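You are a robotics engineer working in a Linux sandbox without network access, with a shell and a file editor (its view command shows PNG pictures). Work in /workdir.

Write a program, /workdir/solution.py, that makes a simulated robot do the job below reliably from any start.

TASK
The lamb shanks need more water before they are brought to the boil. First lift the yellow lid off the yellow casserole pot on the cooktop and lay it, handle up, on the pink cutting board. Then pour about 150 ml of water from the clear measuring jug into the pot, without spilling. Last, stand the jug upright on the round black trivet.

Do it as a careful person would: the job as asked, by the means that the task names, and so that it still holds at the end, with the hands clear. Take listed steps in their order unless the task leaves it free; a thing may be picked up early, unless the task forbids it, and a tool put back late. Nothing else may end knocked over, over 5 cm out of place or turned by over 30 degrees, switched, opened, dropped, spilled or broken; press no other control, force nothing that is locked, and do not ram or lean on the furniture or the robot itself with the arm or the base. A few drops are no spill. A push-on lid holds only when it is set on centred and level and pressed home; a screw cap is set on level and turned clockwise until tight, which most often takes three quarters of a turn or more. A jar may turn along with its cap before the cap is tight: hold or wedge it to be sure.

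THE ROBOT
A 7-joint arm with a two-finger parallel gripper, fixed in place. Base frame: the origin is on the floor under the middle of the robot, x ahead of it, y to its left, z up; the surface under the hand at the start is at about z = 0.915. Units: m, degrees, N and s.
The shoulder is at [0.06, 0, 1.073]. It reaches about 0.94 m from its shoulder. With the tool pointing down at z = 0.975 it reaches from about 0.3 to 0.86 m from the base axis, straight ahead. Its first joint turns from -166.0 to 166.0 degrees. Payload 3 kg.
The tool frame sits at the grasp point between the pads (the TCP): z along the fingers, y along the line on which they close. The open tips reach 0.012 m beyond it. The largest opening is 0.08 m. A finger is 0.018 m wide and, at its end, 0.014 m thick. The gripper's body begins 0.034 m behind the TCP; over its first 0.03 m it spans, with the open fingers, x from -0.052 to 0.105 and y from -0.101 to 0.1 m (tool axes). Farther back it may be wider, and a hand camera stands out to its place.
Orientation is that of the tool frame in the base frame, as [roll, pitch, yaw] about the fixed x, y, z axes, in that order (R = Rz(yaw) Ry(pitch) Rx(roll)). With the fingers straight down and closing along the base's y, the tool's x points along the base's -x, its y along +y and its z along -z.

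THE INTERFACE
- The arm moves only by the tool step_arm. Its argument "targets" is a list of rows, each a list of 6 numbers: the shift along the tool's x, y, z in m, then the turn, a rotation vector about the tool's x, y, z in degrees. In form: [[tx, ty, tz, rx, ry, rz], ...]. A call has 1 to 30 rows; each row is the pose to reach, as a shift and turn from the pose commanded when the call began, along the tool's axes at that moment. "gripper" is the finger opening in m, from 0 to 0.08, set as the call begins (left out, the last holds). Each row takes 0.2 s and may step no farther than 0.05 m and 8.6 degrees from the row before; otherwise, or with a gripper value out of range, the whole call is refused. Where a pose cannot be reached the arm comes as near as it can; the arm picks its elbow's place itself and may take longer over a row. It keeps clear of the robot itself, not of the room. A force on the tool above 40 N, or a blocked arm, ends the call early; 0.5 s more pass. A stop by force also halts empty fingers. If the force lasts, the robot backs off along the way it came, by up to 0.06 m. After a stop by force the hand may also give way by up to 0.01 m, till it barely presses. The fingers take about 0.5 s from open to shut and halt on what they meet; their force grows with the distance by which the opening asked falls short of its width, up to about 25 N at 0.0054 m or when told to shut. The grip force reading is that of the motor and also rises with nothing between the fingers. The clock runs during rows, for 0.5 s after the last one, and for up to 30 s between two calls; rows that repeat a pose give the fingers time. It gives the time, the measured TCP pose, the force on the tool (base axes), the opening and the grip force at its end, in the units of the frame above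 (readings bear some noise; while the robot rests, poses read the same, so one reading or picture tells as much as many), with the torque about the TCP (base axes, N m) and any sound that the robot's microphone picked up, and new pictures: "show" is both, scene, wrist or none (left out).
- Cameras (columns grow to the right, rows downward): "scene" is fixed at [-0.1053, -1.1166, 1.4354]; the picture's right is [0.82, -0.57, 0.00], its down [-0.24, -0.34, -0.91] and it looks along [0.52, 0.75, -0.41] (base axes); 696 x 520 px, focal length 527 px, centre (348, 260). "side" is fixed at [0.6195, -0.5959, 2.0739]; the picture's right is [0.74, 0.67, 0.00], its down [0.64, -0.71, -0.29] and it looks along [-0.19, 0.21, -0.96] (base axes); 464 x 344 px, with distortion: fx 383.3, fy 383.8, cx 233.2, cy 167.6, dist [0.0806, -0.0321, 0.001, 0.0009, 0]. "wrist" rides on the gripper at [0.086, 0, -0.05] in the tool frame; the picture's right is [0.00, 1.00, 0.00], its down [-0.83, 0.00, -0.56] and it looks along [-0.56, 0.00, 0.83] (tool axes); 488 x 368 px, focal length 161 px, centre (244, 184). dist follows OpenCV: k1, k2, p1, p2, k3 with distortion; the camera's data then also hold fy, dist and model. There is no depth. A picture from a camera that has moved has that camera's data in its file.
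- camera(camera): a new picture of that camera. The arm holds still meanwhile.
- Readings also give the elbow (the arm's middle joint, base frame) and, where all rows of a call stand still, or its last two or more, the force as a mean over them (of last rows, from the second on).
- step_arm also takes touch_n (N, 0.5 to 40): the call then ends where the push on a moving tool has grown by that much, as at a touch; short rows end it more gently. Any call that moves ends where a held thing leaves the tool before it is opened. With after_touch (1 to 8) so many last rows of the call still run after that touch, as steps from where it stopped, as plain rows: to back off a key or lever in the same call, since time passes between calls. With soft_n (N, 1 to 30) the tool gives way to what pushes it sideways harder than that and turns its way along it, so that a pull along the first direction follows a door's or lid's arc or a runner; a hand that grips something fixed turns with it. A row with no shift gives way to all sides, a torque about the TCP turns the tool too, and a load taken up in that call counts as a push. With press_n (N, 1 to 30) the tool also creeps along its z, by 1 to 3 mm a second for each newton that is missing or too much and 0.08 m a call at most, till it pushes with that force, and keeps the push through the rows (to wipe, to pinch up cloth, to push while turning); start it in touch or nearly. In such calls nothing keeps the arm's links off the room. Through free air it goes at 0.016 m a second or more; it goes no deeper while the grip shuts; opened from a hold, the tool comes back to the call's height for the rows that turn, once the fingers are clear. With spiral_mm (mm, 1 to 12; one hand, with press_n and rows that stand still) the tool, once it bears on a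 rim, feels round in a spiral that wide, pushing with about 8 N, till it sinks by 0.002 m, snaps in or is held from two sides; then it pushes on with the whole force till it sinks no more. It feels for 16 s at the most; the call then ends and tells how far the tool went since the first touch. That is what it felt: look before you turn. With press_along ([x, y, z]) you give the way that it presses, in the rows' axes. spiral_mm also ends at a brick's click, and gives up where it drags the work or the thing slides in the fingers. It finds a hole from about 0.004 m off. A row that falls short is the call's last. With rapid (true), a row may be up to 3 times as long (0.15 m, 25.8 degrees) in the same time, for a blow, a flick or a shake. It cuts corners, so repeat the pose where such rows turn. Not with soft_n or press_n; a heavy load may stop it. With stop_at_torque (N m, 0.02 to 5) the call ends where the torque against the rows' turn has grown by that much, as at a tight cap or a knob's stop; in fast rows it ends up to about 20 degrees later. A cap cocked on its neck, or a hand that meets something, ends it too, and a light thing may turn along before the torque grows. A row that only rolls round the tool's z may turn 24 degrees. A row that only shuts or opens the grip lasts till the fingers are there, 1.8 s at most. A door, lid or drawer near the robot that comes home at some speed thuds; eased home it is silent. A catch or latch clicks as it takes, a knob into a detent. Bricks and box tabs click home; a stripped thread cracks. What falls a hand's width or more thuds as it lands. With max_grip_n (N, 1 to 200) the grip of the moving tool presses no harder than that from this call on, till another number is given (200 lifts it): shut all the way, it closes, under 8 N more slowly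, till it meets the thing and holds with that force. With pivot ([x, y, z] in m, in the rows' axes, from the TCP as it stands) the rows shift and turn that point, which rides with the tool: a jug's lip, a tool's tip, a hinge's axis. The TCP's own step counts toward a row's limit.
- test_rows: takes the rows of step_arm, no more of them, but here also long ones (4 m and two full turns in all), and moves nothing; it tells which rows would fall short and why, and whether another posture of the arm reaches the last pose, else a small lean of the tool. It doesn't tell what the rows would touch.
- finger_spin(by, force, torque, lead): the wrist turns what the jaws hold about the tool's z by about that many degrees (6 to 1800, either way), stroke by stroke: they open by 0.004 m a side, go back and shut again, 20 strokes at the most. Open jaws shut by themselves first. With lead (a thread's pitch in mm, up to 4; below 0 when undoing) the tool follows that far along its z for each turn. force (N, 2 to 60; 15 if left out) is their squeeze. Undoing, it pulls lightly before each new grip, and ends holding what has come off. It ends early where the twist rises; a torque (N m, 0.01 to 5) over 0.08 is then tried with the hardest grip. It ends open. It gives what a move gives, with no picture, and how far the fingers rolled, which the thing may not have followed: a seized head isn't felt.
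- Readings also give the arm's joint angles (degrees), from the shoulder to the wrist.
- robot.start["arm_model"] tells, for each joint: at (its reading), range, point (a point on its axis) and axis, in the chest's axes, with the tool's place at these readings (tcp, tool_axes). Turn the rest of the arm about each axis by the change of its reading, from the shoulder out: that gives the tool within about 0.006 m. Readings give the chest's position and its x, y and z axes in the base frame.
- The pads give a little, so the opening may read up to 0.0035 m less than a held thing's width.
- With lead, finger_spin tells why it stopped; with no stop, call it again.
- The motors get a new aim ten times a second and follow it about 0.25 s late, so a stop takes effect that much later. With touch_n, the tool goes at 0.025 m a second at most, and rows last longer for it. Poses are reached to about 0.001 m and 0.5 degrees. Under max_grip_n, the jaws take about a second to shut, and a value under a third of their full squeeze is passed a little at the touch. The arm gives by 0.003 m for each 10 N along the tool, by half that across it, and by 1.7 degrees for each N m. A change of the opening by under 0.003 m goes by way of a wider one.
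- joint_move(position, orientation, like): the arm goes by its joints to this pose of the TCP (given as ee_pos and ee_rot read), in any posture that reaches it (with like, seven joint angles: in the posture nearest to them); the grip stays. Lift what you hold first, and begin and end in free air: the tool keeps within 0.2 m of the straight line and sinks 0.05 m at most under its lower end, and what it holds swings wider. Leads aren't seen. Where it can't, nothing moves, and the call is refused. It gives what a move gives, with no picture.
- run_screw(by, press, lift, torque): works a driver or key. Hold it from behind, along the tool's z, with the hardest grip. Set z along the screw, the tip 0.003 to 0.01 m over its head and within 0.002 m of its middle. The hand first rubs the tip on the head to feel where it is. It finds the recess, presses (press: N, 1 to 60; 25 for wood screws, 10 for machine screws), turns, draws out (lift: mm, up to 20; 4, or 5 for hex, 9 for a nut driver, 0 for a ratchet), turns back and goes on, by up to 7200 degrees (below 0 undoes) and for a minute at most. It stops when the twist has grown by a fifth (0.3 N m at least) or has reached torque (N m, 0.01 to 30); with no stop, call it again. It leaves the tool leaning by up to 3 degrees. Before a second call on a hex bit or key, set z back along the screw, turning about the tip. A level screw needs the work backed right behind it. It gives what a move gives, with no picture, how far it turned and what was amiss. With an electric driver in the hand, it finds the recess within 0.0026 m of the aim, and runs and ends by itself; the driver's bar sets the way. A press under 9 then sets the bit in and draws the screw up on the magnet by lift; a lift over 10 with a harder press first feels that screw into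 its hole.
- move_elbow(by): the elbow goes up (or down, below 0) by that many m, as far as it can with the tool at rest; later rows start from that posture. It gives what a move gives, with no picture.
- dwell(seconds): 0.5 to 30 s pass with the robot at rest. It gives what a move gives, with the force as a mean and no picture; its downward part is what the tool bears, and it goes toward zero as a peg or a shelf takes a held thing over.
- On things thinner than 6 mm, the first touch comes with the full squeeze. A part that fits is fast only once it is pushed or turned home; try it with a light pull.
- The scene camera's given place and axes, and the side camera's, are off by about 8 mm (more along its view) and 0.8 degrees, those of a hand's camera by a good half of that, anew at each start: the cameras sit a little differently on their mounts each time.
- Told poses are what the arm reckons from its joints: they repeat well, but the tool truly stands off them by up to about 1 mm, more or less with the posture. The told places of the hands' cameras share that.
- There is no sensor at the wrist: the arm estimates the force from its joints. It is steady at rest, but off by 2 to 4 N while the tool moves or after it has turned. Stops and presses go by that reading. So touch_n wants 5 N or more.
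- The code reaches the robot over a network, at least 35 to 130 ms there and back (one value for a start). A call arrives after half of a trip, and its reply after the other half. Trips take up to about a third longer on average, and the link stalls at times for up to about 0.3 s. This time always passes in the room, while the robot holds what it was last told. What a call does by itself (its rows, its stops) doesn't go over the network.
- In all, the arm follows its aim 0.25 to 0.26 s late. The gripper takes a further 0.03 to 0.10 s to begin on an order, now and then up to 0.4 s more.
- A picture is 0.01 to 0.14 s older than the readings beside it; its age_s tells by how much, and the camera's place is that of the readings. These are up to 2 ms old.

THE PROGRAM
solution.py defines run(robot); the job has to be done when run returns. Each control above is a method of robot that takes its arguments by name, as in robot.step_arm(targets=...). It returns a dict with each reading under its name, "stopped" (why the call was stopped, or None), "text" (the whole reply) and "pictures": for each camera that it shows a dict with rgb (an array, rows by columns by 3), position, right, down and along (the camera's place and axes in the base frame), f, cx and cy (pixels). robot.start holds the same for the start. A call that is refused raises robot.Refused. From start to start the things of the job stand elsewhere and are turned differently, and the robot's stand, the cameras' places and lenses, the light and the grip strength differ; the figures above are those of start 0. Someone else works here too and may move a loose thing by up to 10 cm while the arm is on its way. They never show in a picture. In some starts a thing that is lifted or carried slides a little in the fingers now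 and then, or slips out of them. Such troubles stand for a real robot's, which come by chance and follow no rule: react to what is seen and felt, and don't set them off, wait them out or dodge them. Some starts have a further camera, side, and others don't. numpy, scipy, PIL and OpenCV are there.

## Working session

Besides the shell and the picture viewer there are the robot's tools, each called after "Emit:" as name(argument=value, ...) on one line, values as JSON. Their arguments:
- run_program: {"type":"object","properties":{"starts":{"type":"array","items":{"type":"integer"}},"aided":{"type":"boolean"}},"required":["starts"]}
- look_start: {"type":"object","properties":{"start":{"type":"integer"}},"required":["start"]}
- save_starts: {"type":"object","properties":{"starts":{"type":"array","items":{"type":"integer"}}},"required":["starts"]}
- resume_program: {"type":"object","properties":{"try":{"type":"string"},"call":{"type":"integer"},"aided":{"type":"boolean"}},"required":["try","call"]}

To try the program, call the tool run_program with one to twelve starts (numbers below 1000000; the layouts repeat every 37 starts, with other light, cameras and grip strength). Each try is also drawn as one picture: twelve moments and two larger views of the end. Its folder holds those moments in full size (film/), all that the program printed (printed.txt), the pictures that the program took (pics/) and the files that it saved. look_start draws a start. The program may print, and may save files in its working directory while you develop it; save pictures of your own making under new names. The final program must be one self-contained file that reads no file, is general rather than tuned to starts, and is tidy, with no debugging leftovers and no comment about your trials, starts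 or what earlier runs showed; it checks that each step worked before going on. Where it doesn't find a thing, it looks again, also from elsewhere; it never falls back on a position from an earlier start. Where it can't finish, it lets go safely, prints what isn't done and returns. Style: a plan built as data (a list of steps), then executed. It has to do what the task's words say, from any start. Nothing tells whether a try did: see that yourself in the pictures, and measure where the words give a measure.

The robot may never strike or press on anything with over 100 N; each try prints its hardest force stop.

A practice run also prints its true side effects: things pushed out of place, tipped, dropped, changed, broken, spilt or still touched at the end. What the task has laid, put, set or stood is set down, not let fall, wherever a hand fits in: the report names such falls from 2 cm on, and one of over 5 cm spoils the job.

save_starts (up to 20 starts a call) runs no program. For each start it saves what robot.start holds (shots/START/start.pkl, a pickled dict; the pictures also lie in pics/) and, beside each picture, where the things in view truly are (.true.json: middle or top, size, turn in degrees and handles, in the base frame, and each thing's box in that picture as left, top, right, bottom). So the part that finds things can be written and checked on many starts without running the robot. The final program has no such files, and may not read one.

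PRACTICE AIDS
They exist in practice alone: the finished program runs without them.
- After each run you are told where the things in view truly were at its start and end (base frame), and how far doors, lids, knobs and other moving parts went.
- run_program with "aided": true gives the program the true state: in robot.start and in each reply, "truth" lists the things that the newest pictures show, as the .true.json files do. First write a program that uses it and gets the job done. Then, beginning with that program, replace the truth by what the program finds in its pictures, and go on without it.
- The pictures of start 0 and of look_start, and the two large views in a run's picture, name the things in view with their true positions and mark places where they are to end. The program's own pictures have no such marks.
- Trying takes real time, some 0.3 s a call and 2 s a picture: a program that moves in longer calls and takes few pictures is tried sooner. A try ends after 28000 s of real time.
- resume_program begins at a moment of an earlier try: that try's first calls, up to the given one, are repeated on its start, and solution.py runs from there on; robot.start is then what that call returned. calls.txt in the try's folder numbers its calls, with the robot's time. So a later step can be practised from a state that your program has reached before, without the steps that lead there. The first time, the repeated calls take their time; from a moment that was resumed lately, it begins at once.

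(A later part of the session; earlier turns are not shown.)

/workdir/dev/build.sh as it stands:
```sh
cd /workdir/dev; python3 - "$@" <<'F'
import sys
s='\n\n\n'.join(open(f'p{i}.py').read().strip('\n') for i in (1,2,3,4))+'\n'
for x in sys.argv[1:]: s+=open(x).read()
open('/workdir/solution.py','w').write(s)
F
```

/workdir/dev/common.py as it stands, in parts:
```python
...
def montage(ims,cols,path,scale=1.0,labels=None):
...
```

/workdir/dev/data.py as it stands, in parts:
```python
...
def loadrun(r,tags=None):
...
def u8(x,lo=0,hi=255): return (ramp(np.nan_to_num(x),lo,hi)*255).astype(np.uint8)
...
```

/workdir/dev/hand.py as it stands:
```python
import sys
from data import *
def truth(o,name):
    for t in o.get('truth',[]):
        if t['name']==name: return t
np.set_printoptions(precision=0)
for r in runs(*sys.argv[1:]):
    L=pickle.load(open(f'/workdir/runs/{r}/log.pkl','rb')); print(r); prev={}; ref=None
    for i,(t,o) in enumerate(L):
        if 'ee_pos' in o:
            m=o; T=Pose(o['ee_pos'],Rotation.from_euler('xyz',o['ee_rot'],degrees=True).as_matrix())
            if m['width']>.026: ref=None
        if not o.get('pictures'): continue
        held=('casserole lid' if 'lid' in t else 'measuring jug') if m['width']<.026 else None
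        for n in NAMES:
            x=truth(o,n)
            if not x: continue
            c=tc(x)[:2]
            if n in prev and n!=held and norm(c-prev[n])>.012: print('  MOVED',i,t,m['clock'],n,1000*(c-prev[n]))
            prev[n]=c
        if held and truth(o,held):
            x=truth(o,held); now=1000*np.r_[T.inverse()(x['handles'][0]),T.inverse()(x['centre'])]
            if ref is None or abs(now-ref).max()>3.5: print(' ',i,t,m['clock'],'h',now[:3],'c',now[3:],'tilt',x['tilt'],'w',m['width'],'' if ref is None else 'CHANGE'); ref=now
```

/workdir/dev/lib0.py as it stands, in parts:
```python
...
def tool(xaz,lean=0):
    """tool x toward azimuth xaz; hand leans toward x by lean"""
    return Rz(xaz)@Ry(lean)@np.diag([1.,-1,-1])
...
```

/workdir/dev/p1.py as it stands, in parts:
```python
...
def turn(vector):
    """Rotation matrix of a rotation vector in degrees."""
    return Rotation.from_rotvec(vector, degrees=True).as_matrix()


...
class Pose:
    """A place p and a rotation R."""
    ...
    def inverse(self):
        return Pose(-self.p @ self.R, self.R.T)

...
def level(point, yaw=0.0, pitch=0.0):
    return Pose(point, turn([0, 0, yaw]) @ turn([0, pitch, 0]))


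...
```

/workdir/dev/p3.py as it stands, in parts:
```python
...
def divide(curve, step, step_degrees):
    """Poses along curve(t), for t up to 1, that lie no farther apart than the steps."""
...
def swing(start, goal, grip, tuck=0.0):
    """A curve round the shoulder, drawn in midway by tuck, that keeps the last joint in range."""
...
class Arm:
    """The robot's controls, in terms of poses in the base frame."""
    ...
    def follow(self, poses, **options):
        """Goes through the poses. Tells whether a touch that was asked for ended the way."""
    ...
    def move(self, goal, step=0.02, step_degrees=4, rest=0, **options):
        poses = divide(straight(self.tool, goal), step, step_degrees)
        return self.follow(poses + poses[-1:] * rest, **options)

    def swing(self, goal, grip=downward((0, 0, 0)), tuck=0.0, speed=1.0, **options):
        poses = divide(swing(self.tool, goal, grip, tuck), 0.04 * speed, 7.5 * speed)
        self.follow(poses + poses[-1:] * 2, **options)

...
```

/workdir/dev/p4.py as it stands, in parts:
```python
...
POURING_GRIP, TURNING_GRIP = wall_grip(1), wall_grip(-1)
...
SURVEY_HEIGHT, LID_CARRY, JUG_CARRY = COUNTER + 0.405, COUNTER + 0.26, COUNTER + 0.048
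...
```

View /workdir/runs/018_start56/film.png

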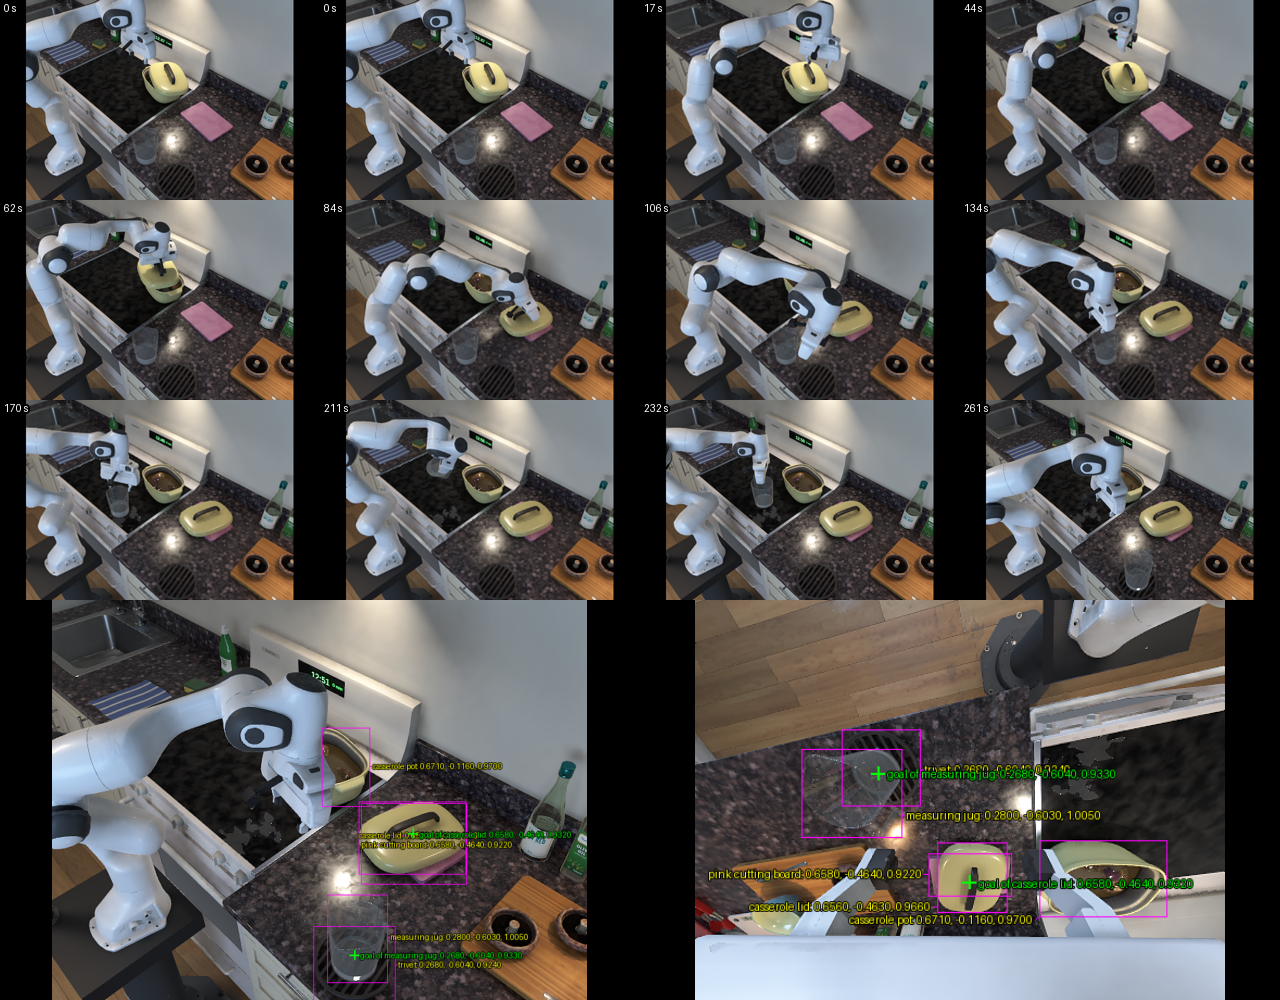

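```bash
cd /workdir/dev; awk '$2>=84 && $2<=113' ../runs/018_start56/printed.txt | cut -c1-230; ls ../runs/018_start56/pics | tr '\n' ' '; ls ../runs/018_start56/film; cat data.py
```

```text
@ 84 pick_up_jug.locate find_jug 0.6447 [ 0.2655 -0.405   0.9157] y-7.5 t0.0  0.5s
@ 84 pick_up_jug.gauge find_water 0.5508 297 ML 297 0.2s
# 85 pick_up_jug.take t 142.3 [0.2164, -0.3644, 1.1223] [-175.9, 0.1, -129.8] F [4.2, 1.2, -4.1] w 0.0799 0.0 q [-62, -31, -5, 142, -1, 65, -116]   
# 86 pick_up_jug.take t 143.7 [0.2186, -0.3665, 1.0876] [-175.8, 0.0, -129.3] F [3.4, 0.6, -3.2] w 0.0275 0.0 q [-61, -29, -6, 146, -1, 59, -117]   
@ 87 pick_up_jug.take fit_jug 0.639 [ 0.2656 -0.4044  0.9157] y-7.5 t0.0  0.0s
# 88 pick_up_jug.take t 146.9 [0.2216, -0.3686, 1.0329] [-176.3, 0.1, -129.3] F [-1.0, -1.2, 1.1] w 0.0275 0.1 q [-60, -25, -6, 151, -1, 50, -116]   
# 89 pick_up_jug.take t 148.3 [0.2217, -0.3689, 1.0331] [-176.2, 0.2, -129.4] F [-0.4, -3.1, 1.3] w 0.0029 39.4 q [-60, -25, -6, 151, -1, 50, -116]   
# 90 pick_up_jug.take t 150.8 [0.2217, -0.3687, 1.0805] [-176.3, 0.0, -129.8] F [0.0, 0.8, -5.6] w 0.0029 39.7 q [-62, -28, -5, 146, -1, 58, -116]   
@ 91 pick_up_jug.check_grip find_slip 0.5191 [ 0.2649 -0.4047  0.9632] y-7.8 t0.3 SLIP -0 0 0.3s
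# 92 pour.convey t 156.6 [0.4074, -0.0291, 1.077] [-176.1, 0.2, 135.2] F [-4.2, -3.1, -1.8] w 0.0029 40.1 q [-63, -57, 50, 148, 37, 80, 6]   
@ 93 pour.check_grip find_slip 0.4397 [ 0.3671 -0.0702  0.9459] y-102.8 t0.2 SLIP 14 0 0.3s
# 94 let_go.lower t 157.9 [0.4076, -0.0293, 1.0713] [-175.5, 0.2, 135.2] F [1.1, 0.5, -3.2] w 0.0029 40.4 q [-64, -56, 51, 148, 37, 79, 7]   
# 95 let_go.lower t 160.6 [0.4085, -0.0294, 1.0462] [-175.9, 0.2, 135.3] F [-2.7, 0.9, -3.3] w 0.0029 39.8 q [-63, -56, 53, 151, 39, 76, 6] stopped in row 11: the force on the tool changed by as much as was asked; the commanded po
# 96 let_go.release t 162.0 [0.4086, -0.0294, 1.0462] [-175.9, 0.2, 135.3] F [-2.7, 0.0, -0.2] w 0.0299 0.1 q [-63, -56, 53, 151, 39, 76, 6]   
# 97 let_go.release t 163.7 [0.4108, -0.0263, 1.101] [-175.9, 0.3, 135.3] F [0.3, -0.5, -3.6] w 0.0299 0.0 q [-64, -56, 48, 145, 35, 83, 7]   
# 98 let_go t 165.3 [0.4112, -0.0263, 1.1459] [-175.9, 0.2, 135.3] F [-3.4, 0.0, -1.7] w 0.0299 0.1 q [-64, -56, 45, 139, 32, 88, 8]   
# 99 pick_up_jug.locate t 166.7 [0.3796, -0.0171, 1.1382] [180.0, -12.0, 128.4] F [-1.7, -0.5, -1.9] w 0.0799 0.1 q [-64, -53, 40, 140, 34, 98, 12]   
# 101 pick_up_jug.locate t 169.9 [0.3545, -0.1247, 1.1379] [180.0, -12.1, -154.3] F [2.3, 4.3, -4.1] w 0.0799 0.1 q [-52, -43, 27, 143, 8, 84, -60]   
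# 103 pick_up_jug.locate t 174.5 [0.4097, -0.0849, 1.1389] [-180.0, -11.9, -25.6] F [3.3, 4.3, -5.5] w 0.0799 0.0 q [-15, -44, 2, 151, -1, 61, -167]   
@ 104 pick_up_jug.locate find_jug 0.6201 [ 0.3672 -0.0694  0.9166] y-102.0 t0.0  0.4s
@ 104 pick_up_jug.gauge find_water 0.4836 279 ML 279 0.1s
# 105 pick_up_jug.take t 181.5 [0.4108, -0.0237, 1.1235] [-176.2, 0.0, 136.0] F [-2.2, 0.1, -3.4] w 0.0799 0.0 q [-61, -54, 45, 142, 31, 84, 9]   
# 106 pick_up_jug.take t 182.9 [0.4097, -0.026, 1.0883] [-175.8, -0.3, 135.9] F [-2.9, 0.4, 0.3] w 0.0279 0.1 q [-60, -53, 47, 146, 33, 80, 9]   
@ 107 pick_up_jug.take fit_jug 0.5945 [ 0.3675 -0.0694  0.9166] y-102.0 t0.0  0.0s
# 108 pick_up_jug.take t 185.9 [0.4067, -0.0288, 1.0339] [-176.2, 0.1, 135.9] F [0.3, -0.6, -1.6] w 0.0279 0.0 q [-60, -52, 52, 153, 38, 72, 8]   
# 109 pick_up_jug.take t 187.2 [0.4064, -0.0288, 1.0339] [-176.2, 0.2, 135.8] F [-0.6, -0.4, -1.9] w 0.0029 40.4 q [-60, -53, 52, 153, 38, 72, 8]   
# 110 pick_up_jug.take t 189.8 [0.4072, -0.0277, 1.0809] [-176.0, 0.1, 136.4] F [2.0, -0.2, -5.8] w 0.0029 40.1 q [-60, -54, 48, 148, 34, 78, 8]   
@ 111 pick_up_jug.check_grip find_slip 0.4287 [ 0.3681 -0.0691  0.9619] y-101.6 t0.1 SLIP 2 0 0.3s
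# 112 pour.convey t 191.7 [0.4083, -0.0299, 1.0804] [-175.9, 0.1, 135.1] F [2.0, 1.4, -6.2] w 0.0029 40.4 q [-61, -54, 48, 148, 34, 78, 9]   
@ 113 pour.check_grip find_slip 0.4198 [ 0.3681 -0.0705  0.9615] y-102.9 t0.1 SLIP 2 -0 0.3s
000_scene.json 000_scene.png 000_side.json 000_side.png 000_wrist.json 000_wrist.png 001_wrist.json 001_wrist.png 002_scene.json 002_scene.png 003_scene.json 003_scene.png 004_scene.json 004_scene.png 005_scene.json 005_scene.png 007_wrist.json 007_wrist.png 010_wrist.json 010_wrist.png 012_wrist.json 012_wrist.png 015_wrist.json 015_wrist.png 017_wrist.json 017_wrist.png 020_wrist.json 020_wrist.png 023_wrist.json 023_wrist.png 025_wrist.json 025_wrist.png 029_wrist.json 029_wrist.png 032_wrist.json 032_wrist.png 035_wrist.json 035_wrist.png 037_wrist.json 037_wrist.png 040_wrist.json 040_wrist.png 044_wrist.json 044_wrist.png 049_wrist.json 049_wrist.png 053_scene.json 053_scene.png 057_wrist.json 057_wrist.png 058_scene.json 058_scene.png 067_wrist.json 067_wrist.png 070_wrist.json 070_wrist.png 072_wrist.json 072_wrist.png 075_wrist.json 075_wrist.png 077_wrist.json 077_wrist.png 079_wrist.json 079_wrist.png 082_wrist.json 082_wrist.png 084_wrist.json 084_wrist.png 087_wrist.json 087_wrist.png 089_wrist.json 089_wrist.png 095_wrist.json 095_wrist.png 099_wrist.json 099_wrist.png 102_wrist.json 102_wrist.png 104_wrist.json 104_wrist.png 108_wrist.json 108_wrist.png 113_wrist.json 113_wrist.png 115_wrist.json 115_wrist.png 123_wrist.json 123_wrist.png 126_wrist.json 126_wrist.png 128_wrist.json 128_wrist.png 132_wrist.json 132_wrist.png 136_wrist.json 136_wrist.png 139_wrist.json 139_wrist.png 142_scene.json 142_scene.png 146_wrist.json 146_wrist.png 150_scene.json 150_scene.png 156_wrist.json 156_wrist.png 157_wrist.json 157_wrist.png 158_scene.json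 158_scene.png 160_wrist.json 160_wrist.png 161_scene.json 161_scene.png 163_scene.json 163_scene.png 169_wrist.json 169_wrist.png 171_wrist.json 171_wrist.png 174_wrist.json 174_wrist.png 00_0s.png
01_0s.png
02_17s.png
03_44s.png
04_62s.png
05_84s.png
06_106s.png
07_134s.png
08_170s.png
09_211s.png
10_232s.png
11_261s.png
import pickle,os,glob,time,sys
from common import montage
import numpy as np
np.set_printoptions(precision=3,suppress=True,linewidth=200)
for f in sorted(glob.glob('/workdir/dev/p[0-9].py')): exec(compile(open(f).read(),f,'exec'))
def runs(*pats): return [os.path.basename(r) for p in pats for r in sorted(glob.glob('/workdir/runs/'+p+'*'),key=lambda r:(r.split('_')[0],int(r.split('start')[-1]))) if os.path.exists(r+'/log.pkl')]
NAMES={'casserole lid':'lid','casserole pot':'pot','measuring jug':'jug','pink cutting board':'board','trivet':'trivet'}
def loadrun(r,tags=None):
    L=pickle.load(open(f'/workdir/runs/{r}/log.pkl','rb')); cast=colour_cast(L[0][1]['pictures']['wrist']['rgb'])
    cf=f'/tmp/mount_{r}.npy'; mount=np.load(cf) if os.path.exists(cf) else None
    V=[];K={}
    for t,o in L[::-1]:
        for x in o.get('truth',[]):
            if x['name'] in NAMES: K[NAMES[x['name']]]=x
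    for i,(t,o) in enumerate(L):
        if 'ee_pos' in o: last=o
        for x in o.get('truth',[]):
            if x['name'] in NAMES: K[NAMES[x['name']]]=x
        if 'wrist' in o.get('pictures',{}) and (tags is None or mount is None or t in tags):
            v=View(o['pictures']['wrist'],np.zeros(6) if mount is None else mount,cast,Pose(last['ee_pos'],Rotation.from_euler('xyz',last['ee_rot'],degrees=True).as_matrix()),last['width'])
            v.tag=t; v.i=i; v.K=dict(K); v.o=o; v.run=r; V.append(v)
    if mount is None:
        np.save(cf,calibrate([v for v in V if v.tag in ('survey','survey.sweep')][:6],np.mean([v.pose.p for v in V if v.tag in ('survey','survey.sweep')],0))); return loadrun(r,tags)
    return V
def tjug(v):
    j=v.K['jug']; return level(at_height(np.array(j['centre'])-.0155*heading(j['yaw']),j['foot_top_z'][0]),j['yaw']+180)
def u8(x,lo=0,hi=255): return (ramp(np.nan_to_num(x),lo,hi)*255).astype(np.uint8)
def dots(im,uv,col,k=1,r=1):
    for u in np.atleast_2d(uv): cv2.circle(im,tuple(int(a) for a in np.clip(np.round((u+.5)*k-.5),-9999,9999)),r,col,-1)
def loadscene(r):
    L=pickle.load(open(f'/workdir/runs/{r}/log.pkl','rb')); cast=colour_cast(L[0][1]['pictures']['scene']['rgb']); V=[];K={}
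    for t,o in L[::-1]:
        for x in o.get('truth',[]):
            if x['name'] in NAMES: K[NAMES[x['name']]]=x
    for i,(t,o) in enumerate(L):
        for x in o.get('truth',[]):
            if x['name'] in NAMES: K[NAMES[x['name']]]=x
        if 'scene' in o.get('pictures',{}):
            v=View(o['pictures']['scene'],cast=cast); v.tag=t; v.i=i; v.K=dict(K); V.append(v)
    return V
def tc(t): return np.array(t.get('centre',t.get('top')))
```

```bash
cd /workdir/dev; cat common.py | head -40; python3 - <<'F'
from data import *
ims=[]
for r,idx in (('018_start56',(91,93,100)),):
    for v in loadrun(r):
        if v.i in idx: ims.append(cv2.resize(u8(v.rgb,0,180),None,fx=1.3,fy=1.3))
V=loadrun('017_start41'); 
for v in V:
    if v.tag=='pick_up_jug.check_grip': print(v.i); i0=v.i; break
for v in V:
    if v.i==i0 or (v.i>i0 and len(ims)<6): ims.append(cv2.resize(u8(v.rgb,0,180),None,fx=1.3,fy=1.3))
cv2.imwrite('/tmp/a.png',np.vstack([np.hstack(ims[:3]),np.hstack(ims[3:6])])[...,::-1])
F
```

```text
import pickle, json, glob, numpy as np, cv2, os
def load(s):
    d=pickle.load(open(f'/workdir/shots/{s}/start.pkl','rb'))
    T={}
    for f in glob.glob(f'/workdir/shots/{s}/pics/*.true.json'):
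        for t in json.load(open(f))['things']:
            T.setdefault(t['name'],t)
    return d,T
def starts():
    return sorted(int(x) for x in os.listdir('/workdir/shots'))
def montage(ims,cols,path,scale=1.0,labels=None):
    ims=[cv2.resize(np.ascontiguousarray(i),None,fx=scale,fy=scale,interpolation=cv2.INTER_AREA if scale<1 else cv2.INTER_CUBIC) for i in ims]
    h=max(i.shape[0] for i in ims); w=max(i.shape[1] for i in ims)
    rows=(len(ims)+cols-1)//cols
    M=np.zeros((rows*h,cols*w,3),np.uint8)
    for k,i in enumerate(ims):
        if i.ndim==2: i=np.dstack([i]*3)
        i=np.ascontiguousarray(i)
        if labels is not None: cv2.putText(i,str(labels[k]),(3,16),0,0.55,(255,0,0),2)
        M[k//cols*h:k//cols*h+i.shape[0],k%cols*w:k%cols*w+i.shape[1]]=i
    cv2.imwrite(path,M[...,::-1])
def proj(c,P):
    P=np.atleast_2d(P)-np.asarray(c['position'])
    x=P@np.asarray(c['right']); y=P@np.asarray(c['down']); z=P@np.asarray(c['along'])
    x=x/z;y=y/z
    if 'dist' in c:
        k1,k2,p1,p2,k3=c['dist']; r=x*x+y*y; g=1+k1*r+k2*r*r+k3*r**3
        x,y=x*g+2*p1*x*y+p2*(r+2*x*x), y*g+p1*(r+2*y*y)+2*p2*x*y
    return np.stack([c['cx']+c['f']*x,c['cy']+c.get('fy',c['f'])*y],-1)
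def crop(c,P,half,size=400):
    u=proj(c,P)[0]; d=(np.asarray(P)-c['position'])@c['along']; h=half*c['f']/d
    k=size/(2*h)
    M=np.array([[k,0,size/2-k*u[0]],[0,k,size/2-k*u[1]]])
    return cv2.warpAffine(c['rgb'],M,(size,size),flags=cv2.INTER_CUBIC)
67
```

View /tmp/a.png

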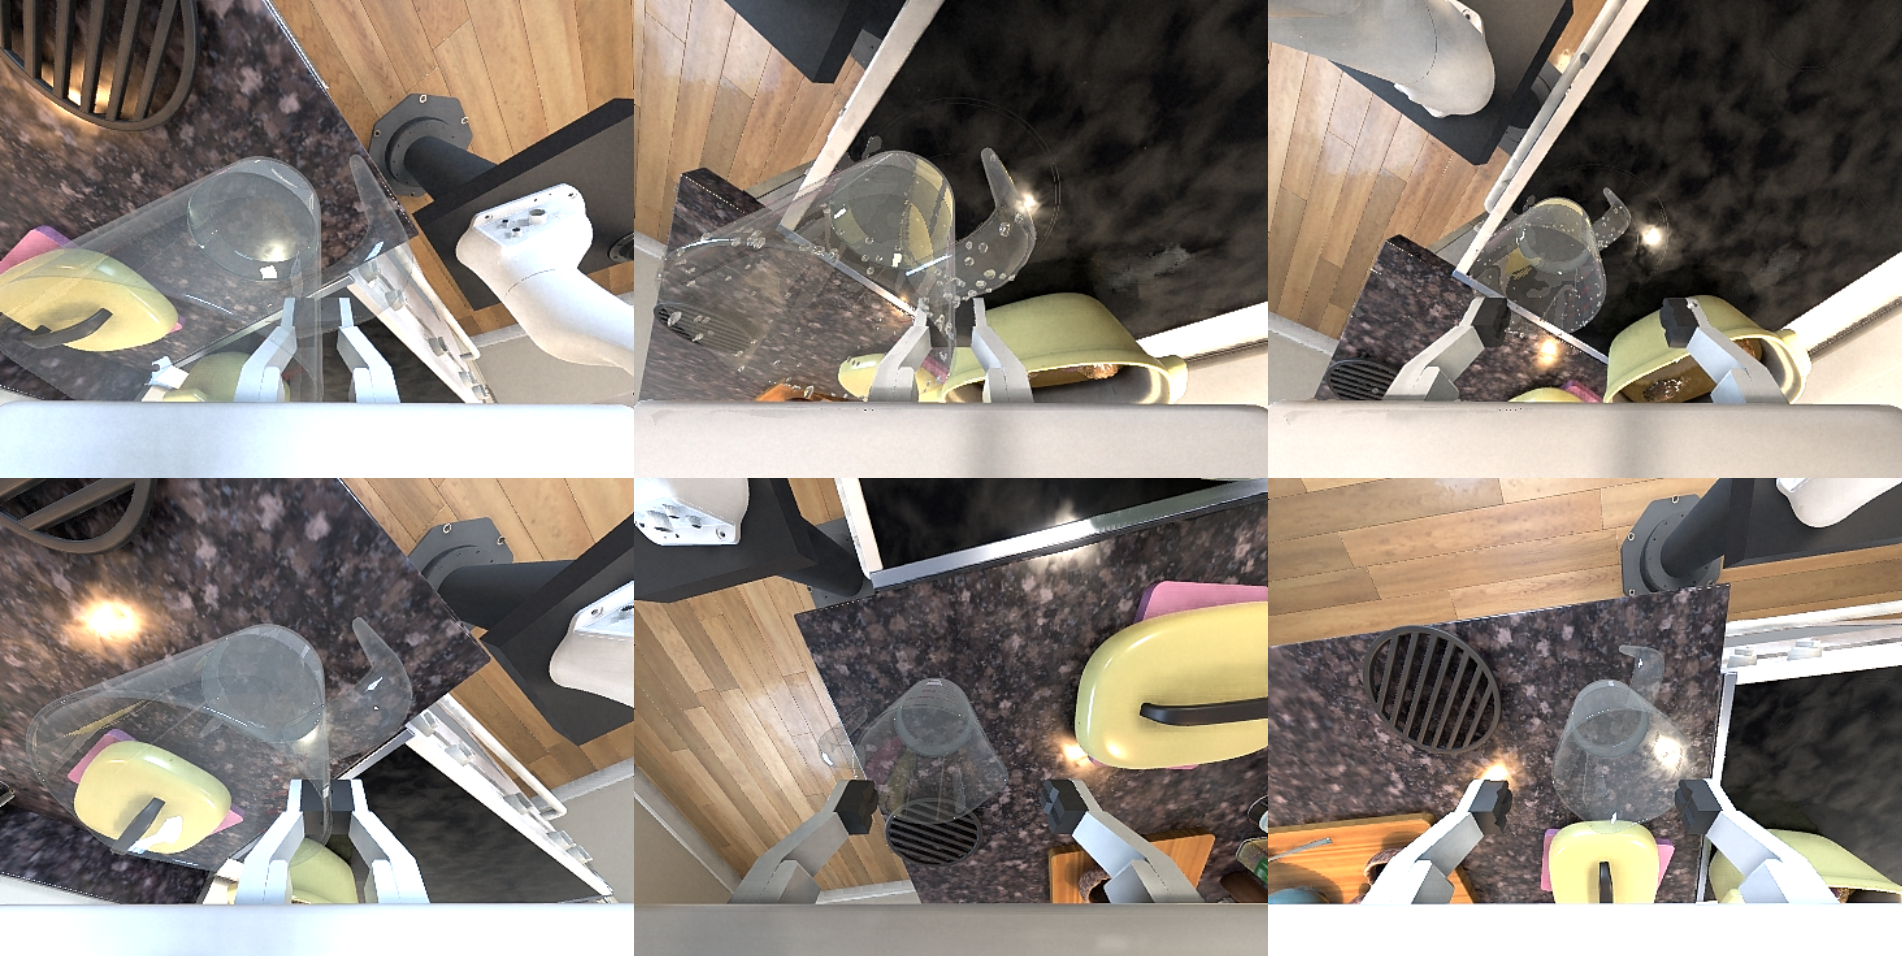

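```bash
cd /workdir/dev; python3 hand.py 010_start24 015_start21 015_start26 016_start30 017_start41 018_start56 014_start2 | grep -v MOVED | grep -v "_lid"; python3 - <<'F'
from data import *
ims=[];lab=[]
for r in ('015_start21','015_start26','016_start30','017_start42','017_start45','017_start46','017_start47','017_start49','018_start43','018_start54'):
    V=[v for v in loadrun(r,('pour.check_grip',))]
    for v in V[:3 if r=='016_start30' else 1]:
        ims.append(u8(v.rgb,0,170)[60:320,0:360]); lab.append(r+' '+str(v.i))
montage(ims,4,'/tmp/a.png',1.25,lab)
F
```

```text
010_start24
  12 lidgrip 25.9 h [  3.  -1. -11.] c [-9.  4. 17.] tilt 8 w 0.0218 
  27 juggrip 61.4 h [53. 26. 43.] c [  8. -41.  55.] tilt 0 w 0.0029 
  28 juglift 63.3 h [53. 27. 60.] c [  8. -40.  73.] tilt 0 w 0.0029 CHANGE
  29 stage 67.1 h [52. 31. 67.] c [  8. -34.  83.] tilt 4 w 0.0031 CHANGE
  30 pretilt 70.5 h [52. 25. 69.] c [  8. -41.  81.] tilt 48 w 0.0029 CHANGE
  37 stage2 95.3 h [46. 29. 75.] c [ -0. -36.  85.] tilt 6 w 0.0026 CHANGE
  40 trivover 103.9 h [52. 27. 70.] c [  8. -39.  83.] tilt 0 w 0.0026 CHANGE
015_start21
  67 pick_up_jug.check_grip 113.8 h [52. 25. 39.] c [  7. -41.  50.] tilt 0 w 0.0029 
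  69 pour.check_grip 120.2 h [44. 35. 72.] c [ -2. -29.  89.] tilt 10 w 0.0032 CHANGE
  72 pour.has_moved 127.7 h [34. 26. 84.] c [-11. -39.  85.] tilt 50 w 0.0026 CHANGE
  78 pour.check_grip 145.3 h [41. 45. 70.] c [ -7. -16.  94.] tilt 20 w 0.0035 CHANGE
015_start26
  68 pick_up_jug.check_grip 118.8 h [ 52. -26.  51.] c [ 7. 40. 63.] tilt 1 w 0.0029 
  91 pick_up_jug.check_grip 178.9 h [ 53. -26.  39.] c [ 8. 40. 51.] tilt 0 w 0.0029 
  137 pick_up_jug.check_grip 292.9 h [ 52. -26.  40.] c [ 8. 40. 51.] tilt 0 w 0.0029 
016_start30
  84 pick_up_jug.check_grip 146.8 h [50. 26. 37.] c [  6. -40.  49.] tilt 0 w 0.003 
  105 pick_up_jug.check_grip 187.6 h [52. 27. 54.] c [  6. -39.  66.] tilt 0 w 0.0029 
  126 pick_up_jug.check_grip 227.8 h [51. 35. 68.] c [  6. -29.  88.] tilt 9 w 0.0034 
  146 pick_up_jug.check_grip 264.0 h [50. 26. 37.] c [  6. -40.  49.] tilt 1 w 0.0029 
  175 pick_up_jug.check_grip 327.7 h [51. 27. 50.] c [  6. -40.  61.] tilt 0 w 0.0029 
  194 pick_up_jug.check_grip 364.9 h [49. 27. 37.] c [  5. -40.  48.] tilt 1 w 0.0031 
017_start41
  67 pick_up_jug.check_grip 111.2 h [52. 27. 58.] c [  7. -40.  71.] tilt 0 w 0.0027 
  85 pick_up_jug.check_grip 145.8 h [48. 27. 36.] c [  6. -40.  48.] tilt 0 w 0.0035 
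018_start56
  91 pick_up_jug.check_grip 150.8 h [52. 27. 37.] c [  7. -39.  48.] tilt 0 w 0.0029 
  93 pour.check_grip 156.6 h [51. 26. 49.] c [  7. -41.  62.] tilt 1 w 0.0029 CHANGE
  111 pick_up_jug.check_grip 189.8 h [50. 26. 37.] c [  6. -40.  50.] tilt 0 w 0.0029 
014_start2
  63 pick_up_jug.check_grip 111.0 h [ 50. -28.  38.] c [ 5. 40. 51.] tilt 1 w 0.0032 
  78 pick_up_jug.check_grip 144.7 h [ 52. -25.  37.] c [ 7. 41. 50.] tilt 0 w 0.0029 
014_start24
  71 pick_up_jug.check_grip 120.9 h [52. 26. 38.] c [  8. -40.  50.] tilt 0 w 0.0029 
```

View /tmp/a.png

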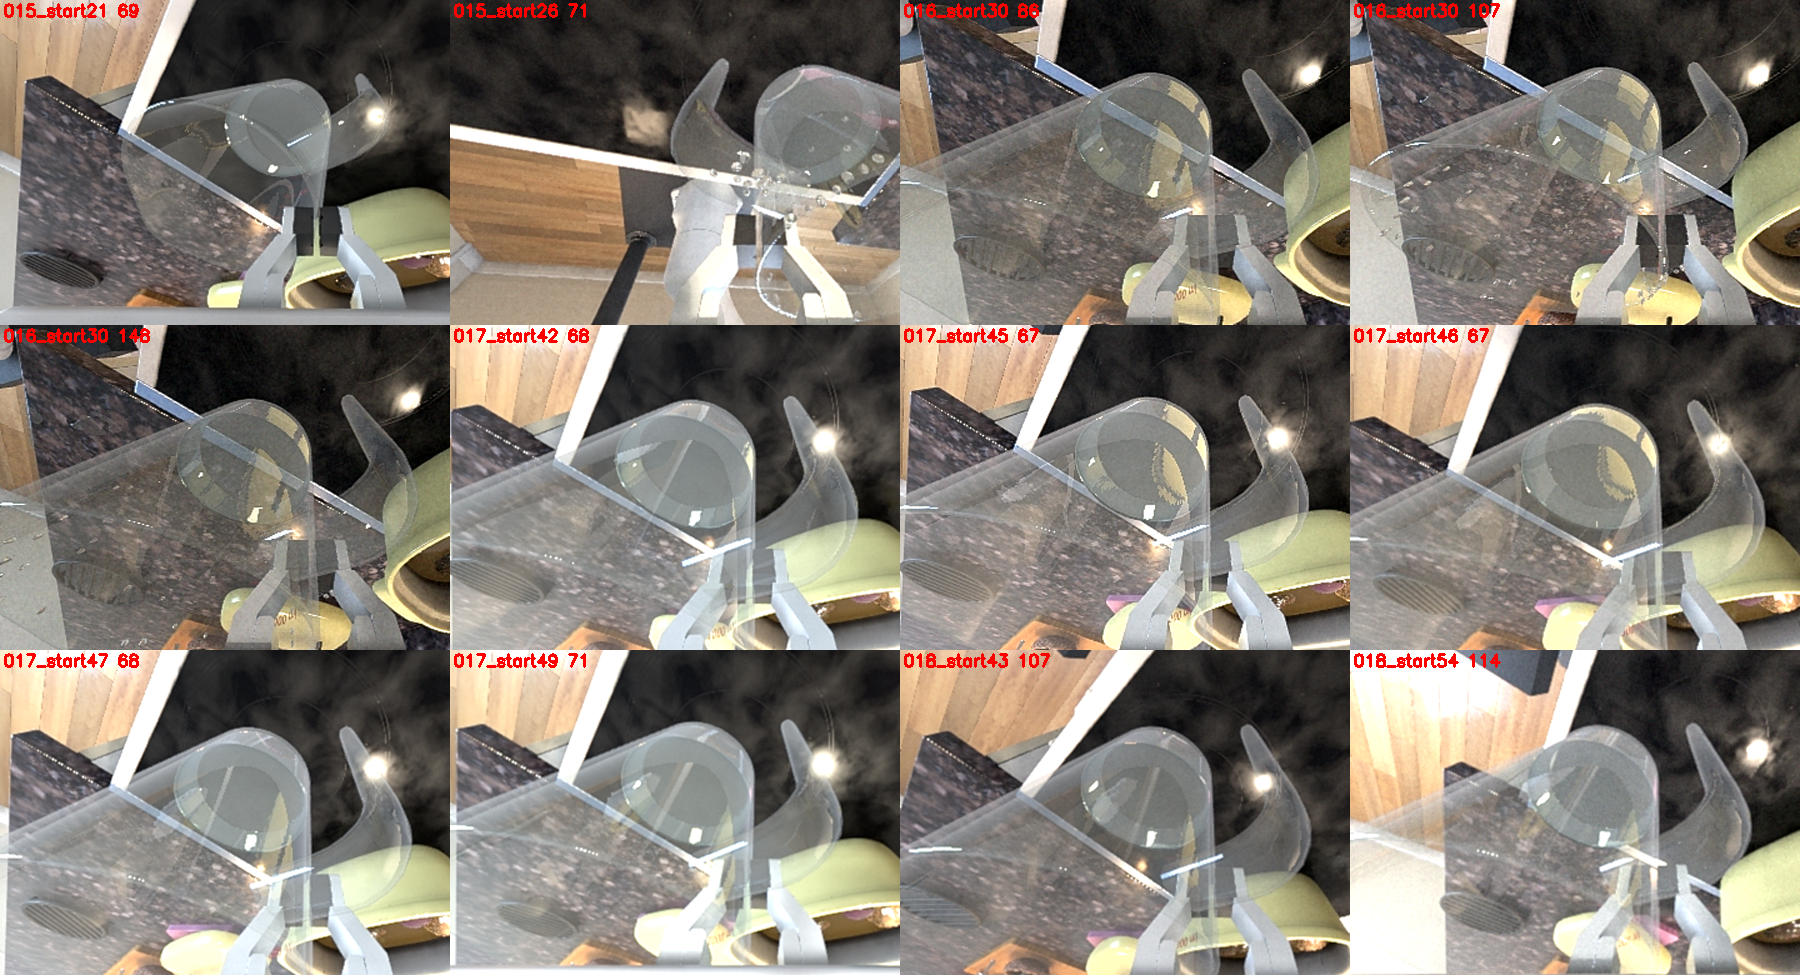

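```bash
cd /workdir/dev; sed -n 84,96p ../runs/018_start56/calls.txt | cut -c1-150; cat > film.py <<'F'


def run(robot):
    import pickle
    L=[]
    for k in range(45):
        o=robot.camera(camera='wrist'); L.append(o)
        j=[t for t in o.get('truth',[]) if t['name']=='measuring jug']
        print(k,o.get('clock'),j and (j[0]['centre'],j[0]['tilt']))
    o=robot.dwell(seconds=0.5); print(o['clock'],o['width'])
    pickle.dump([dict(x) for x in L],open('film.pkl','wb'))
F
sh build.sh film.py
```

```text
84 138.9 s camera
85 142.3 s step_arm
86 143.7 s step_arm
87 143.8 s camera
88 146.9 s step_arm
89 148.3 s step_arm
90 150.8 s step_arm
91 150.9 s camera
92 156.6 s step_arm
93 156.6 s camera
94 157.9 s step_arm
95 160.6 s step_arm
96 162.0 s step_arm
```

Emit:
resume_program(try="018_start56", call=91, aided=true)

```text
start 56: the program ran to its end; ended at 155 s after 46 calls; force stops 0; side effects: water jug is still touched; picture: runs/019_start56/film.png
truly, at the start (base frame, m): casserole lid middle [0.678, -0.159, 1.06], turned -119.0 degrees; pink cutting board middle [0.658, -0.464, 0.922], turned -99.0 degrees; measuring jug middle [0.251, -0.403, 0.987], turned 173.0 degrees; casserole pot middle [0.671, -0.116, 0.97], turned -105.0 degrees; trivet top [0.268, -0.604, 0.933], turned 10.0 degrees; onion wedge middle [0.599, -0.116, 0.969], turned 44.0 degrees; onion wedge middle [0.612, -0.065, 0.97], turned 72.0 degrees; lamb shank middle [0.626, -0.142, 0.952], turned -101.0 degrees
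truly, at the end (base frame, m): casserole lid middle [0.656, -0.463, 0.966], turned 162.0 degrees; pink cutting board middle [0.658, -0.464, 0.922], turned -99.0 degrees; measuring jug middle [0.25, -0.401, 1.035], turned 174.0 degrees; casserole pot middle [0.671, -0.116, 0.97], turned -105.0 degrees; trivet top [0.268, -0.604, 0.933], turned 10.0 degrees; trivet middle [0.268, -0.604, 0.924], turned 10.0 degrees; front right burner knob middle [0.274, -0.18, 0.848], turned to 0.0 degrees (shut 0.0, open 190.0); back right burner knob middle [0.274, -0.08, 0.848], turned to 0.0 degrees (shut 0.0, open 190.0); top kitchen unit drawer middle [0.488, -0.556, 0.79], slid to 0.0 (shut 0.0, open 0.635)
truly, parts that move: front right burner knob turns from 0 (shut) to 190 (open) degrees: 0 at the start, 0 to 0 on the way, 0 at the end; back right burner knob turns from 0 (shut) to 190 (open) degrees: 0 at the start, 0 to 0 on the way, 0 at the end; top kitchen unit drawer slides from 0 (shut) to 635 (open) mm: 0 at the start, 0 to 0 on the way, 0 at the end
0 None ([0.25, -0.401, 1.035], 0)
1 None ([0.25, -0.401, 1.035], 0)
2 None ([0.25, -0.401, 1.035], 0)
3 None ([0.25, -0.401, 1.035], 0)
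4 None ([0.25, -0.401, 1.035], 0)
5 None ([0.25, -0.401, 1.035], 0)
6 None ([0.25, -0.401, 1.035], 0)
7 None ([0.25, -0.401, 1.035], 0)
8 None ([0.25, -0.401, 1.035], 0)
9 None ([0.25, -0.401, 1.035], 0)
10 None ([0.25, -0.401, 1.035], 0)
11 None ([0.25, -0.401, 1.035], 0)
12 None ([0.25, -0.401, 1.035], 0)
13 None ([0.25, -0.401, 1.035], 0)
14 None ([0.25, -0.401, 1.035], 0)
15 None ([0.25, -0.401, 1.035], 0)
16 None ([0.25, -0.401, 1.035], 0)
17 None ([0.25, -0.401, 1.035], 0)
18 None ([0.25, -0.401, 1.035], 0)
19 None ([0.25, -0.401, 1.035], 0)
20 None ([0.25, -0.401, 1.035], 0)
21 None ([0.25, -0.401, 1.035], 0)
22 None ([0.25, -0.401, 1.035], 0)
23 None ([0.25, -0.401, 1.035], 0)
24 None ([0.25, -0.401, 1.035], 0)
25 None ([0.25, -0.401, 1.035], 0)
26 None ([0.25, -0.401, 1.035], 0)
27 None ([0.25, -0.401, 1.035], 0)
28 None ([0.25, -0.401, 1.035], 0)
29 None ([0.25, -0.401, 1.035], 0)
30 None ([0.25, -0.401, 1.035], 0)
31 None ([0.25, -0.401, 1.035], 0)
32 None ([0.25, -0.401, 1.035], 0)
33 None ([0.25, -0.401, 1.035], 0)
34 None ([0.25, -0.401, 1.035], 0)
35 None ([0.25, -0.401, 1.035], 0)
36 None ([0.25, -0.401, 1.035], 0)
37 None ([0.25, -0.401, 1.035], 0)
38 None ([0.25, -0.401, 1.035], 0)
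39 None ([0.25, -0.401, 1.035], 0)
40 None ([0.25, -0.401, 1.035], 0)
41 None ([0.25, -0.401, 1.035], 0)
42 None ([0.25, -0.401, 1.035], 0)
43 None ([0.25, -0.401, 1.035], 0)
44 None ([0.25, -0.401, 1.035], 0)
154.8 0.0029
```

```bash
cd /workdir/dev; cat > film.py <<'F'


def run(robot):
    np.set_printoptions(precision=3,suppress=True)
    arm=Arm(robot); g=POURING_GRIP
    goal=level((0.3671,-0.0702,JUG_CARRY),-102.8)*g
    way=divide(swing(arm.tool,goal,g,0),.024,4.5)
    for k in range(0,len(way),2):
        arm.follow(way[k:k+2])
        o=robot.camera(camera='wrist')
        j=[t for t in o.get('truth',[]) if t['name']=='measuring jug'][0]
        r=arm.reply
        print(k,r['clock'],arm.tool.p,arm.tool.inverse()(j['centre']),j['tilt'],r['width'],r['finger_force'],r['wrist_force'],[x for x in r if 'ound' in x or 'eard' in x])
F
sh build.sh film.py
```

```text
(no output)
```

Emit:
resume_program(try="018_start56", call=91, aided=true)

```text
start 56: the program ran to its end; ended at 163 s after 24 calls; force stops 0; side effects: spilled 23 ml or g; water jug is still touched; something was spilt; picture: runs/020_start56/film.png
truly, at the start (base frame, m): casserole lid middle [0.678, -0.159, 1.06], turned -119.0 degrees; pink cutting board middle [0.658, -0.464, 0.922], turned -99.0 degrees; measuring jug middle [0.251, -0.403, 0.987], turned 173.0 degrees; casserole pot middle [0.671, -0.116, 0.97], turned -105.0 degrees; trivet top [0.268, -0.604, 0.933], turned 10.0 degrees; onion wedge middle [0.599, -0.116, 0.969], turned 44.0 degrees; onion wedge middle [0.612, -0.065, 0.97], turned 72.0 degrees; lamb shank middle [0.626, -0.142, 0.952], turned -101.0 degrees
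truly, at the end (base frame, m): casserole lid middle [0.656, -0.463, 0.966], turned 162.0 degrees; pink cutting board middle [0.658, -0.464, 0.922], turned -99.0 degrees; measuring jug middle [0.371, -0.057, 1.021], turned 79.0 degrees; casserole pot middle [0.671, -0.116, 0.97], turned -105.0 degrees; trivet top [0.268, -0.604, 0.933], turned 10.0 degrees; onion wedge middle [0.612, -0.065, 0.97], turned 71.0 degrees; onion wedge middle [0.599, -0.116, 0.969], turned 44.0 degrees; back right burner knob middle [0.274, -0.08, 0.848], turned to 0.0 degrees (shut 0.0, open 190.0); lamb shank middle [0.626, -0.142, 0.952], turned -101.0 degrees; onion wedge middle [0.665, -0.07, 0.981], turned -148.0 degrees; front right burner knob middle [0.274, -0.18, 0.848], turned to 0.0 degrees (shut 0.0, open 190.0); oven dial middle [0.274, 0.13, 0.848], turned to 0.0 degrees (shut 0.0, open 240.0); lamb shank middle [0.689, -0.039, 0.956], turned 162.0 degrees; lamb shank middle [0.694, -0.159, 0.952], turned 76.0 degrees
truly, parts that move: front right burner knob turns from 0 (shut) to 190 (open) degrees: 0 at the start, 0 to 0 on the way, 0 at the end; back right burner knob turns from 0 (shut) to 190 (open) degrees: 0 at the start, 0 to 0 on the way, 0 at the end; top kitchen unit drawer slides from 0 (shut) to 635 (open) mm: 0 at the start, 0 to 0 on the way, 0 at the end; oven dial turns from 0 (shut) to 240 (open) degrees: 0 at the start, 0 to 0 on the way, 0 at the end
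0 152.0 [ 0.254 -0.334  1.081] [ 0.007 -0.035  0.065] 4 0.0041 38.2 [2.8, -6.2, -2.3] []
2 153.0 [ 0.279 -0.299  1.08 ] [ 0.006 -0.04   0.062] 1 0.0029 40.6 [-2.2, -0.4, -3.7] []
4 154.2 [ 0.309 -0.265  1.08 ] [ 0.007 -0.04   0.063] 0 0.0029 40.2 [-1.8, -1.4, -5.1] []
6 155.2 [ 0.33 -0.23  1.08] [ 0.006 -0.04   0.062] 0 0.0029 40.1 [-1.6, -2.6, -2.9] []
8 156.2 [ 0.351 -0.197  1.08 ] [ 0.007 -0.04   0.062] 0 0.0029 40.1 [-2.8, -2.2, -2.3] []
10 157.2 [ 0.369 -0.164  1.081] [ 0.006 -0.041  0.063] 0 0.0029 39.8 [-5.1, -3.0, -3.8] []
12 158.4 [ 0.383 -0.133  1.081] [ 0.006 -0.04   0.063] 0 0.0029 39.6 [-4.1, -2.1, -4.0] []
14 159.5 [ 0.395 -0.104  1.08 ] [ 0.006 -0.041  0.063] 0 0.0029 39.7 [-6.1, -2.9, -2.1] []
16 160.5 [ 0.401 -0.077  1.08 ] [ 0.006 -0.041  0.062] 0 0.0029 39.9 [-3.3, -3.7, -2.4] []
18 161.6 [ 0.406 -0.053  1.08 ] [ 0.006 -0.041  0.063] 0 0.0029 39.7 [-3.9, -3.7, -2.1] []
20 162.6 [ 0.407 -0.029  1.08 ] [ 0.006 -0.04   0.062] 1 0.0029 40.2 [-4.2, -2.5, -1.3] []
```

```bash
cd /workdir/dev; cat > film0.py <<'F'


def run(robot):
    np.set_printoptions(precision=3,suppress=True)
    arm=Arm(robot); g=POURING_GRIP
    def show():
        o=robot.camera(camera='wrist')
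        j=[t for t in o.get('truth',[]) if t['name']=='measuring jug'][0]
        r=arm.reply
        print(r['clock'],arm.tool.inverse()(j['centre']),j['tilt'],r['width'],r['finger_force'])
    if GRIPN: arm.follow([arm.tool]*4,max_grip_n=GRIPN,gripper=0); show()
    if TILT:
        arm.move(arm.tool*Pose(R=turn([TILT,0,0])),.01,2,rest=2); show()
    goal=level((0.3671,-0.0702,JUG_CARRY),-102.8)*g*Pose(R=turn([TILT,0,0]))
    way=divide(swing(arm.tool,goal,g),.024*SPEED,4.5*SPEED)
    arm.follow(way[:len(way)//2]); show()
F
(echo; echo "GRIPN,TILT,SPEED=20,0,1"; cat film0.py) > film.py; sh build.sh film.py
```

```text
(no output)
```

Emit:
resume_program(try="018_start56", call=91, aided=true)

```text
start 56: the program crashed; ended at 154 s after 5 calls; force stops 0; side effects: spilled 10 ml or g; something was spilt; picture: runs/021_start56/film.png
truly, at the start (base frame, m): casserole lid middle [0.678, -0.159, 1.06], turned -119.0 degrees; pink cutting board middle [0.658, -0.464, 0.922], turned -99.0 degrees; measuring jug middle [0.251, -0.403, 0.987], turned 173.0 degrees; casserole pot middle [0.671, -0.116, 0.97], turned -105.0 degrees; trivet top [0.268, -0.604, 0.933], turned 10.0 degrees; onion wedge middle [0.599, -0.116, 0.969], turned 44.0 degrees; onion wedge middle [0.612, -0.065, 0.97], turned 72.0 degrees; lamb shank middle [0.626, -0.142, 0.952], turned -101.0 degrees
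truly, at the end (base frame, m): casserole lid middle [0.656, -0.463, 0.966], turned 162.0 degrees; pink cutting board middle [0.658, -0.464, 0.922], turned -99.0 degrees; measuring jug middle [0.297, -0.364, 0.987], turned 164.0 degrees; casserole pot middle [0.671, -0.116, 0.97], turned -105.0 degrees; trivet top [0.268, -0.604, 0.933], turned 10.0 degrees; front right burner knob middle [0.274, -0.18, 0.848], turned to 0.0 degrees (shut 0.0, open 190.0); back right burner knob middle [0.274, -0.08, 0.848], turned to 0.0 degrees (shut 0.0, open 190.0); onion wedge middle [0.599, -0.116, 0.969], turned 44.0 degrees; trivet middle [0.268, -0.604, 0.924], turned 10.0 degrees; lamb shank middle [0.626, -0.142, 0.952], turned -101.0 degrees; onion wedge middle [0.612, -0.065, 0.97], turned 71.0 degrees; lamb shank middle [0.694, -0.159, 0.952], turned 76.0 degrees; onion wedge middle [0.665, -0.07, 0.981], turned -148.0 degrees; top kitchen unit drawer middle [0.488, -0.556, 0.79], slid to 0.0 (shut 0.0, open 0.635)
truly, parts that move: front right burner knob turns from 0 (shut) to 190 (open) degrees: 0 at the start, 0 to 0 on the way, 0 at the end; back right burner knob turns from 0 (shut) to 190 (open) degrees: 0 at the start, 0 to 0 on the way, 0 at the end; top kitchen unit drawer slides from 0 (shut) to 635 (open) mm: 0 at the start, 0 to 0 on the way, 0 at the end
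152.4 [ 0.007 -0.04   0.049] 1 0.0029 20.1
Traceback (most recent call last):
  File "solution.py", line 1163, in run
    arm.follow(way[:len(way)//2]); show()
    ~~~~~~~~~~^^^^^^^^^^^^^^^^^^^
  File "solution.py", line 654, in follow
    raise Trouble(stop or "a pose is out of reach")
<run_path>.Trouble: stopped in row 8: the held thing left the tool; the commanded pose is now the measured one
```

```bash
cd /workdir/dev; (echo; echo "GRIPN,TILT,SPEED=0,0,0.4"; cat film0.py) > film.py; sh build.sh film.py
```

```text
(no output)
```

Emit:
resume_program(try="018_start56", call=91, aided=true)

```text
start 56: the program ran to its end; ended at 157 s after 4 calls; force stops 0; side effects: spilled 22 ml or g; water jug is still touched; something was spilt; picture: runs/022_start56/film.png
truly, at the start (base frame, m): casserole lid middle [0.678, -0.159, 1.06], turned -119.0 degrees; pink cutting board middle [0.658, -0.464, 0.922], turned -99.0 degrees; measuring jug middle [0.251, -0.403, 0.987], turned 173.0 degrees; casserole pot middle [0.671, -0.116, 0.97], turned -105.0 degrees; trivet top [0.268, -0.604, 0.933], turned 10.0 degrees; onion wedge middle [0.599, -0.116, 0.969], turned 44.0 degrees; onion wedge middle [0.612, -0.065, 0.97], turned 72.0 degrees; lamb shank middle [0.626, -0.142, 0.952], turned -101.0 degrees
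truly, at the end (base frame, m): casserole lid middle [0.656, -0.463, 0.966], turned 162.0 degrees; pink cutting board middle [0.658, -0.464, 0.922], turned -99.0 degrees; measuring jug middle [0.355, -0.228, 1.02], turned 127.0 degrees; casserole pot middle [0.671, -0.116, 0.97], turned -105.0 degrees; trivet top [0.268, -0.604, 0.933], turned 10.0 degrees; front right burner knob middle [0.274, -0.18, 0.848], turned to 0.0 degrees (shut 0.0, open 190.0); back right burner knob middle [0.274, -0.08, 0.848], turned to 0.0 degrees (shut 0.0, open 190.0); onion wedge middle [0.599, -0.116, 0.969], turned 44.0 degrees; onion wedge middle [0.612, -0.065, 0.97], turned 71.0 degrees; lamb shank middle [0.626, -0.142, 0.952], turned -101.0 degrees; onion wedge middle [0.665, -0.07, 0.981], turned -148.0 degrees; lamb shank middle [0.694, -0.159, 0.952], turned 76.0 degrees; lamb shank middle [0.689, -0.039, 0.956], turned 162.0 degrees; oven dial middle [0.274, 0.13, 0.848], turned to 0.0 degrees (shut 0.0, open 240.0)
truly, parts that move: front right burner knob turns from 0 (shut) to 190 (open) degrees: 0 at the start, 0 to 0 on the way, 0 at the end; back right burner knob turns from 0 (shut) to 190 (open) degrees: 0 at the start, 0 to 0 on the way, 0 at the end; top kitchen unit drawer slides from 0 (shut) to 635 (open) mm: 0 at the start, 0 to 0 on the way, 0 at the end; oven dial turns from 0 (shut) to 240 (open) degrees: 0 at the start, 0 to 0 on the way, 0 at the end
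156.8 [ 0.006 -0.04   0.061] 1 0.0029 39.9
```

```bash
cd /workdir/dev; (echo; echo "GRIPN,TILT,SPEED=0,-4,1"; cat film0.py) > film.py; sh build.sh film.py
```

```text
(no output)
```

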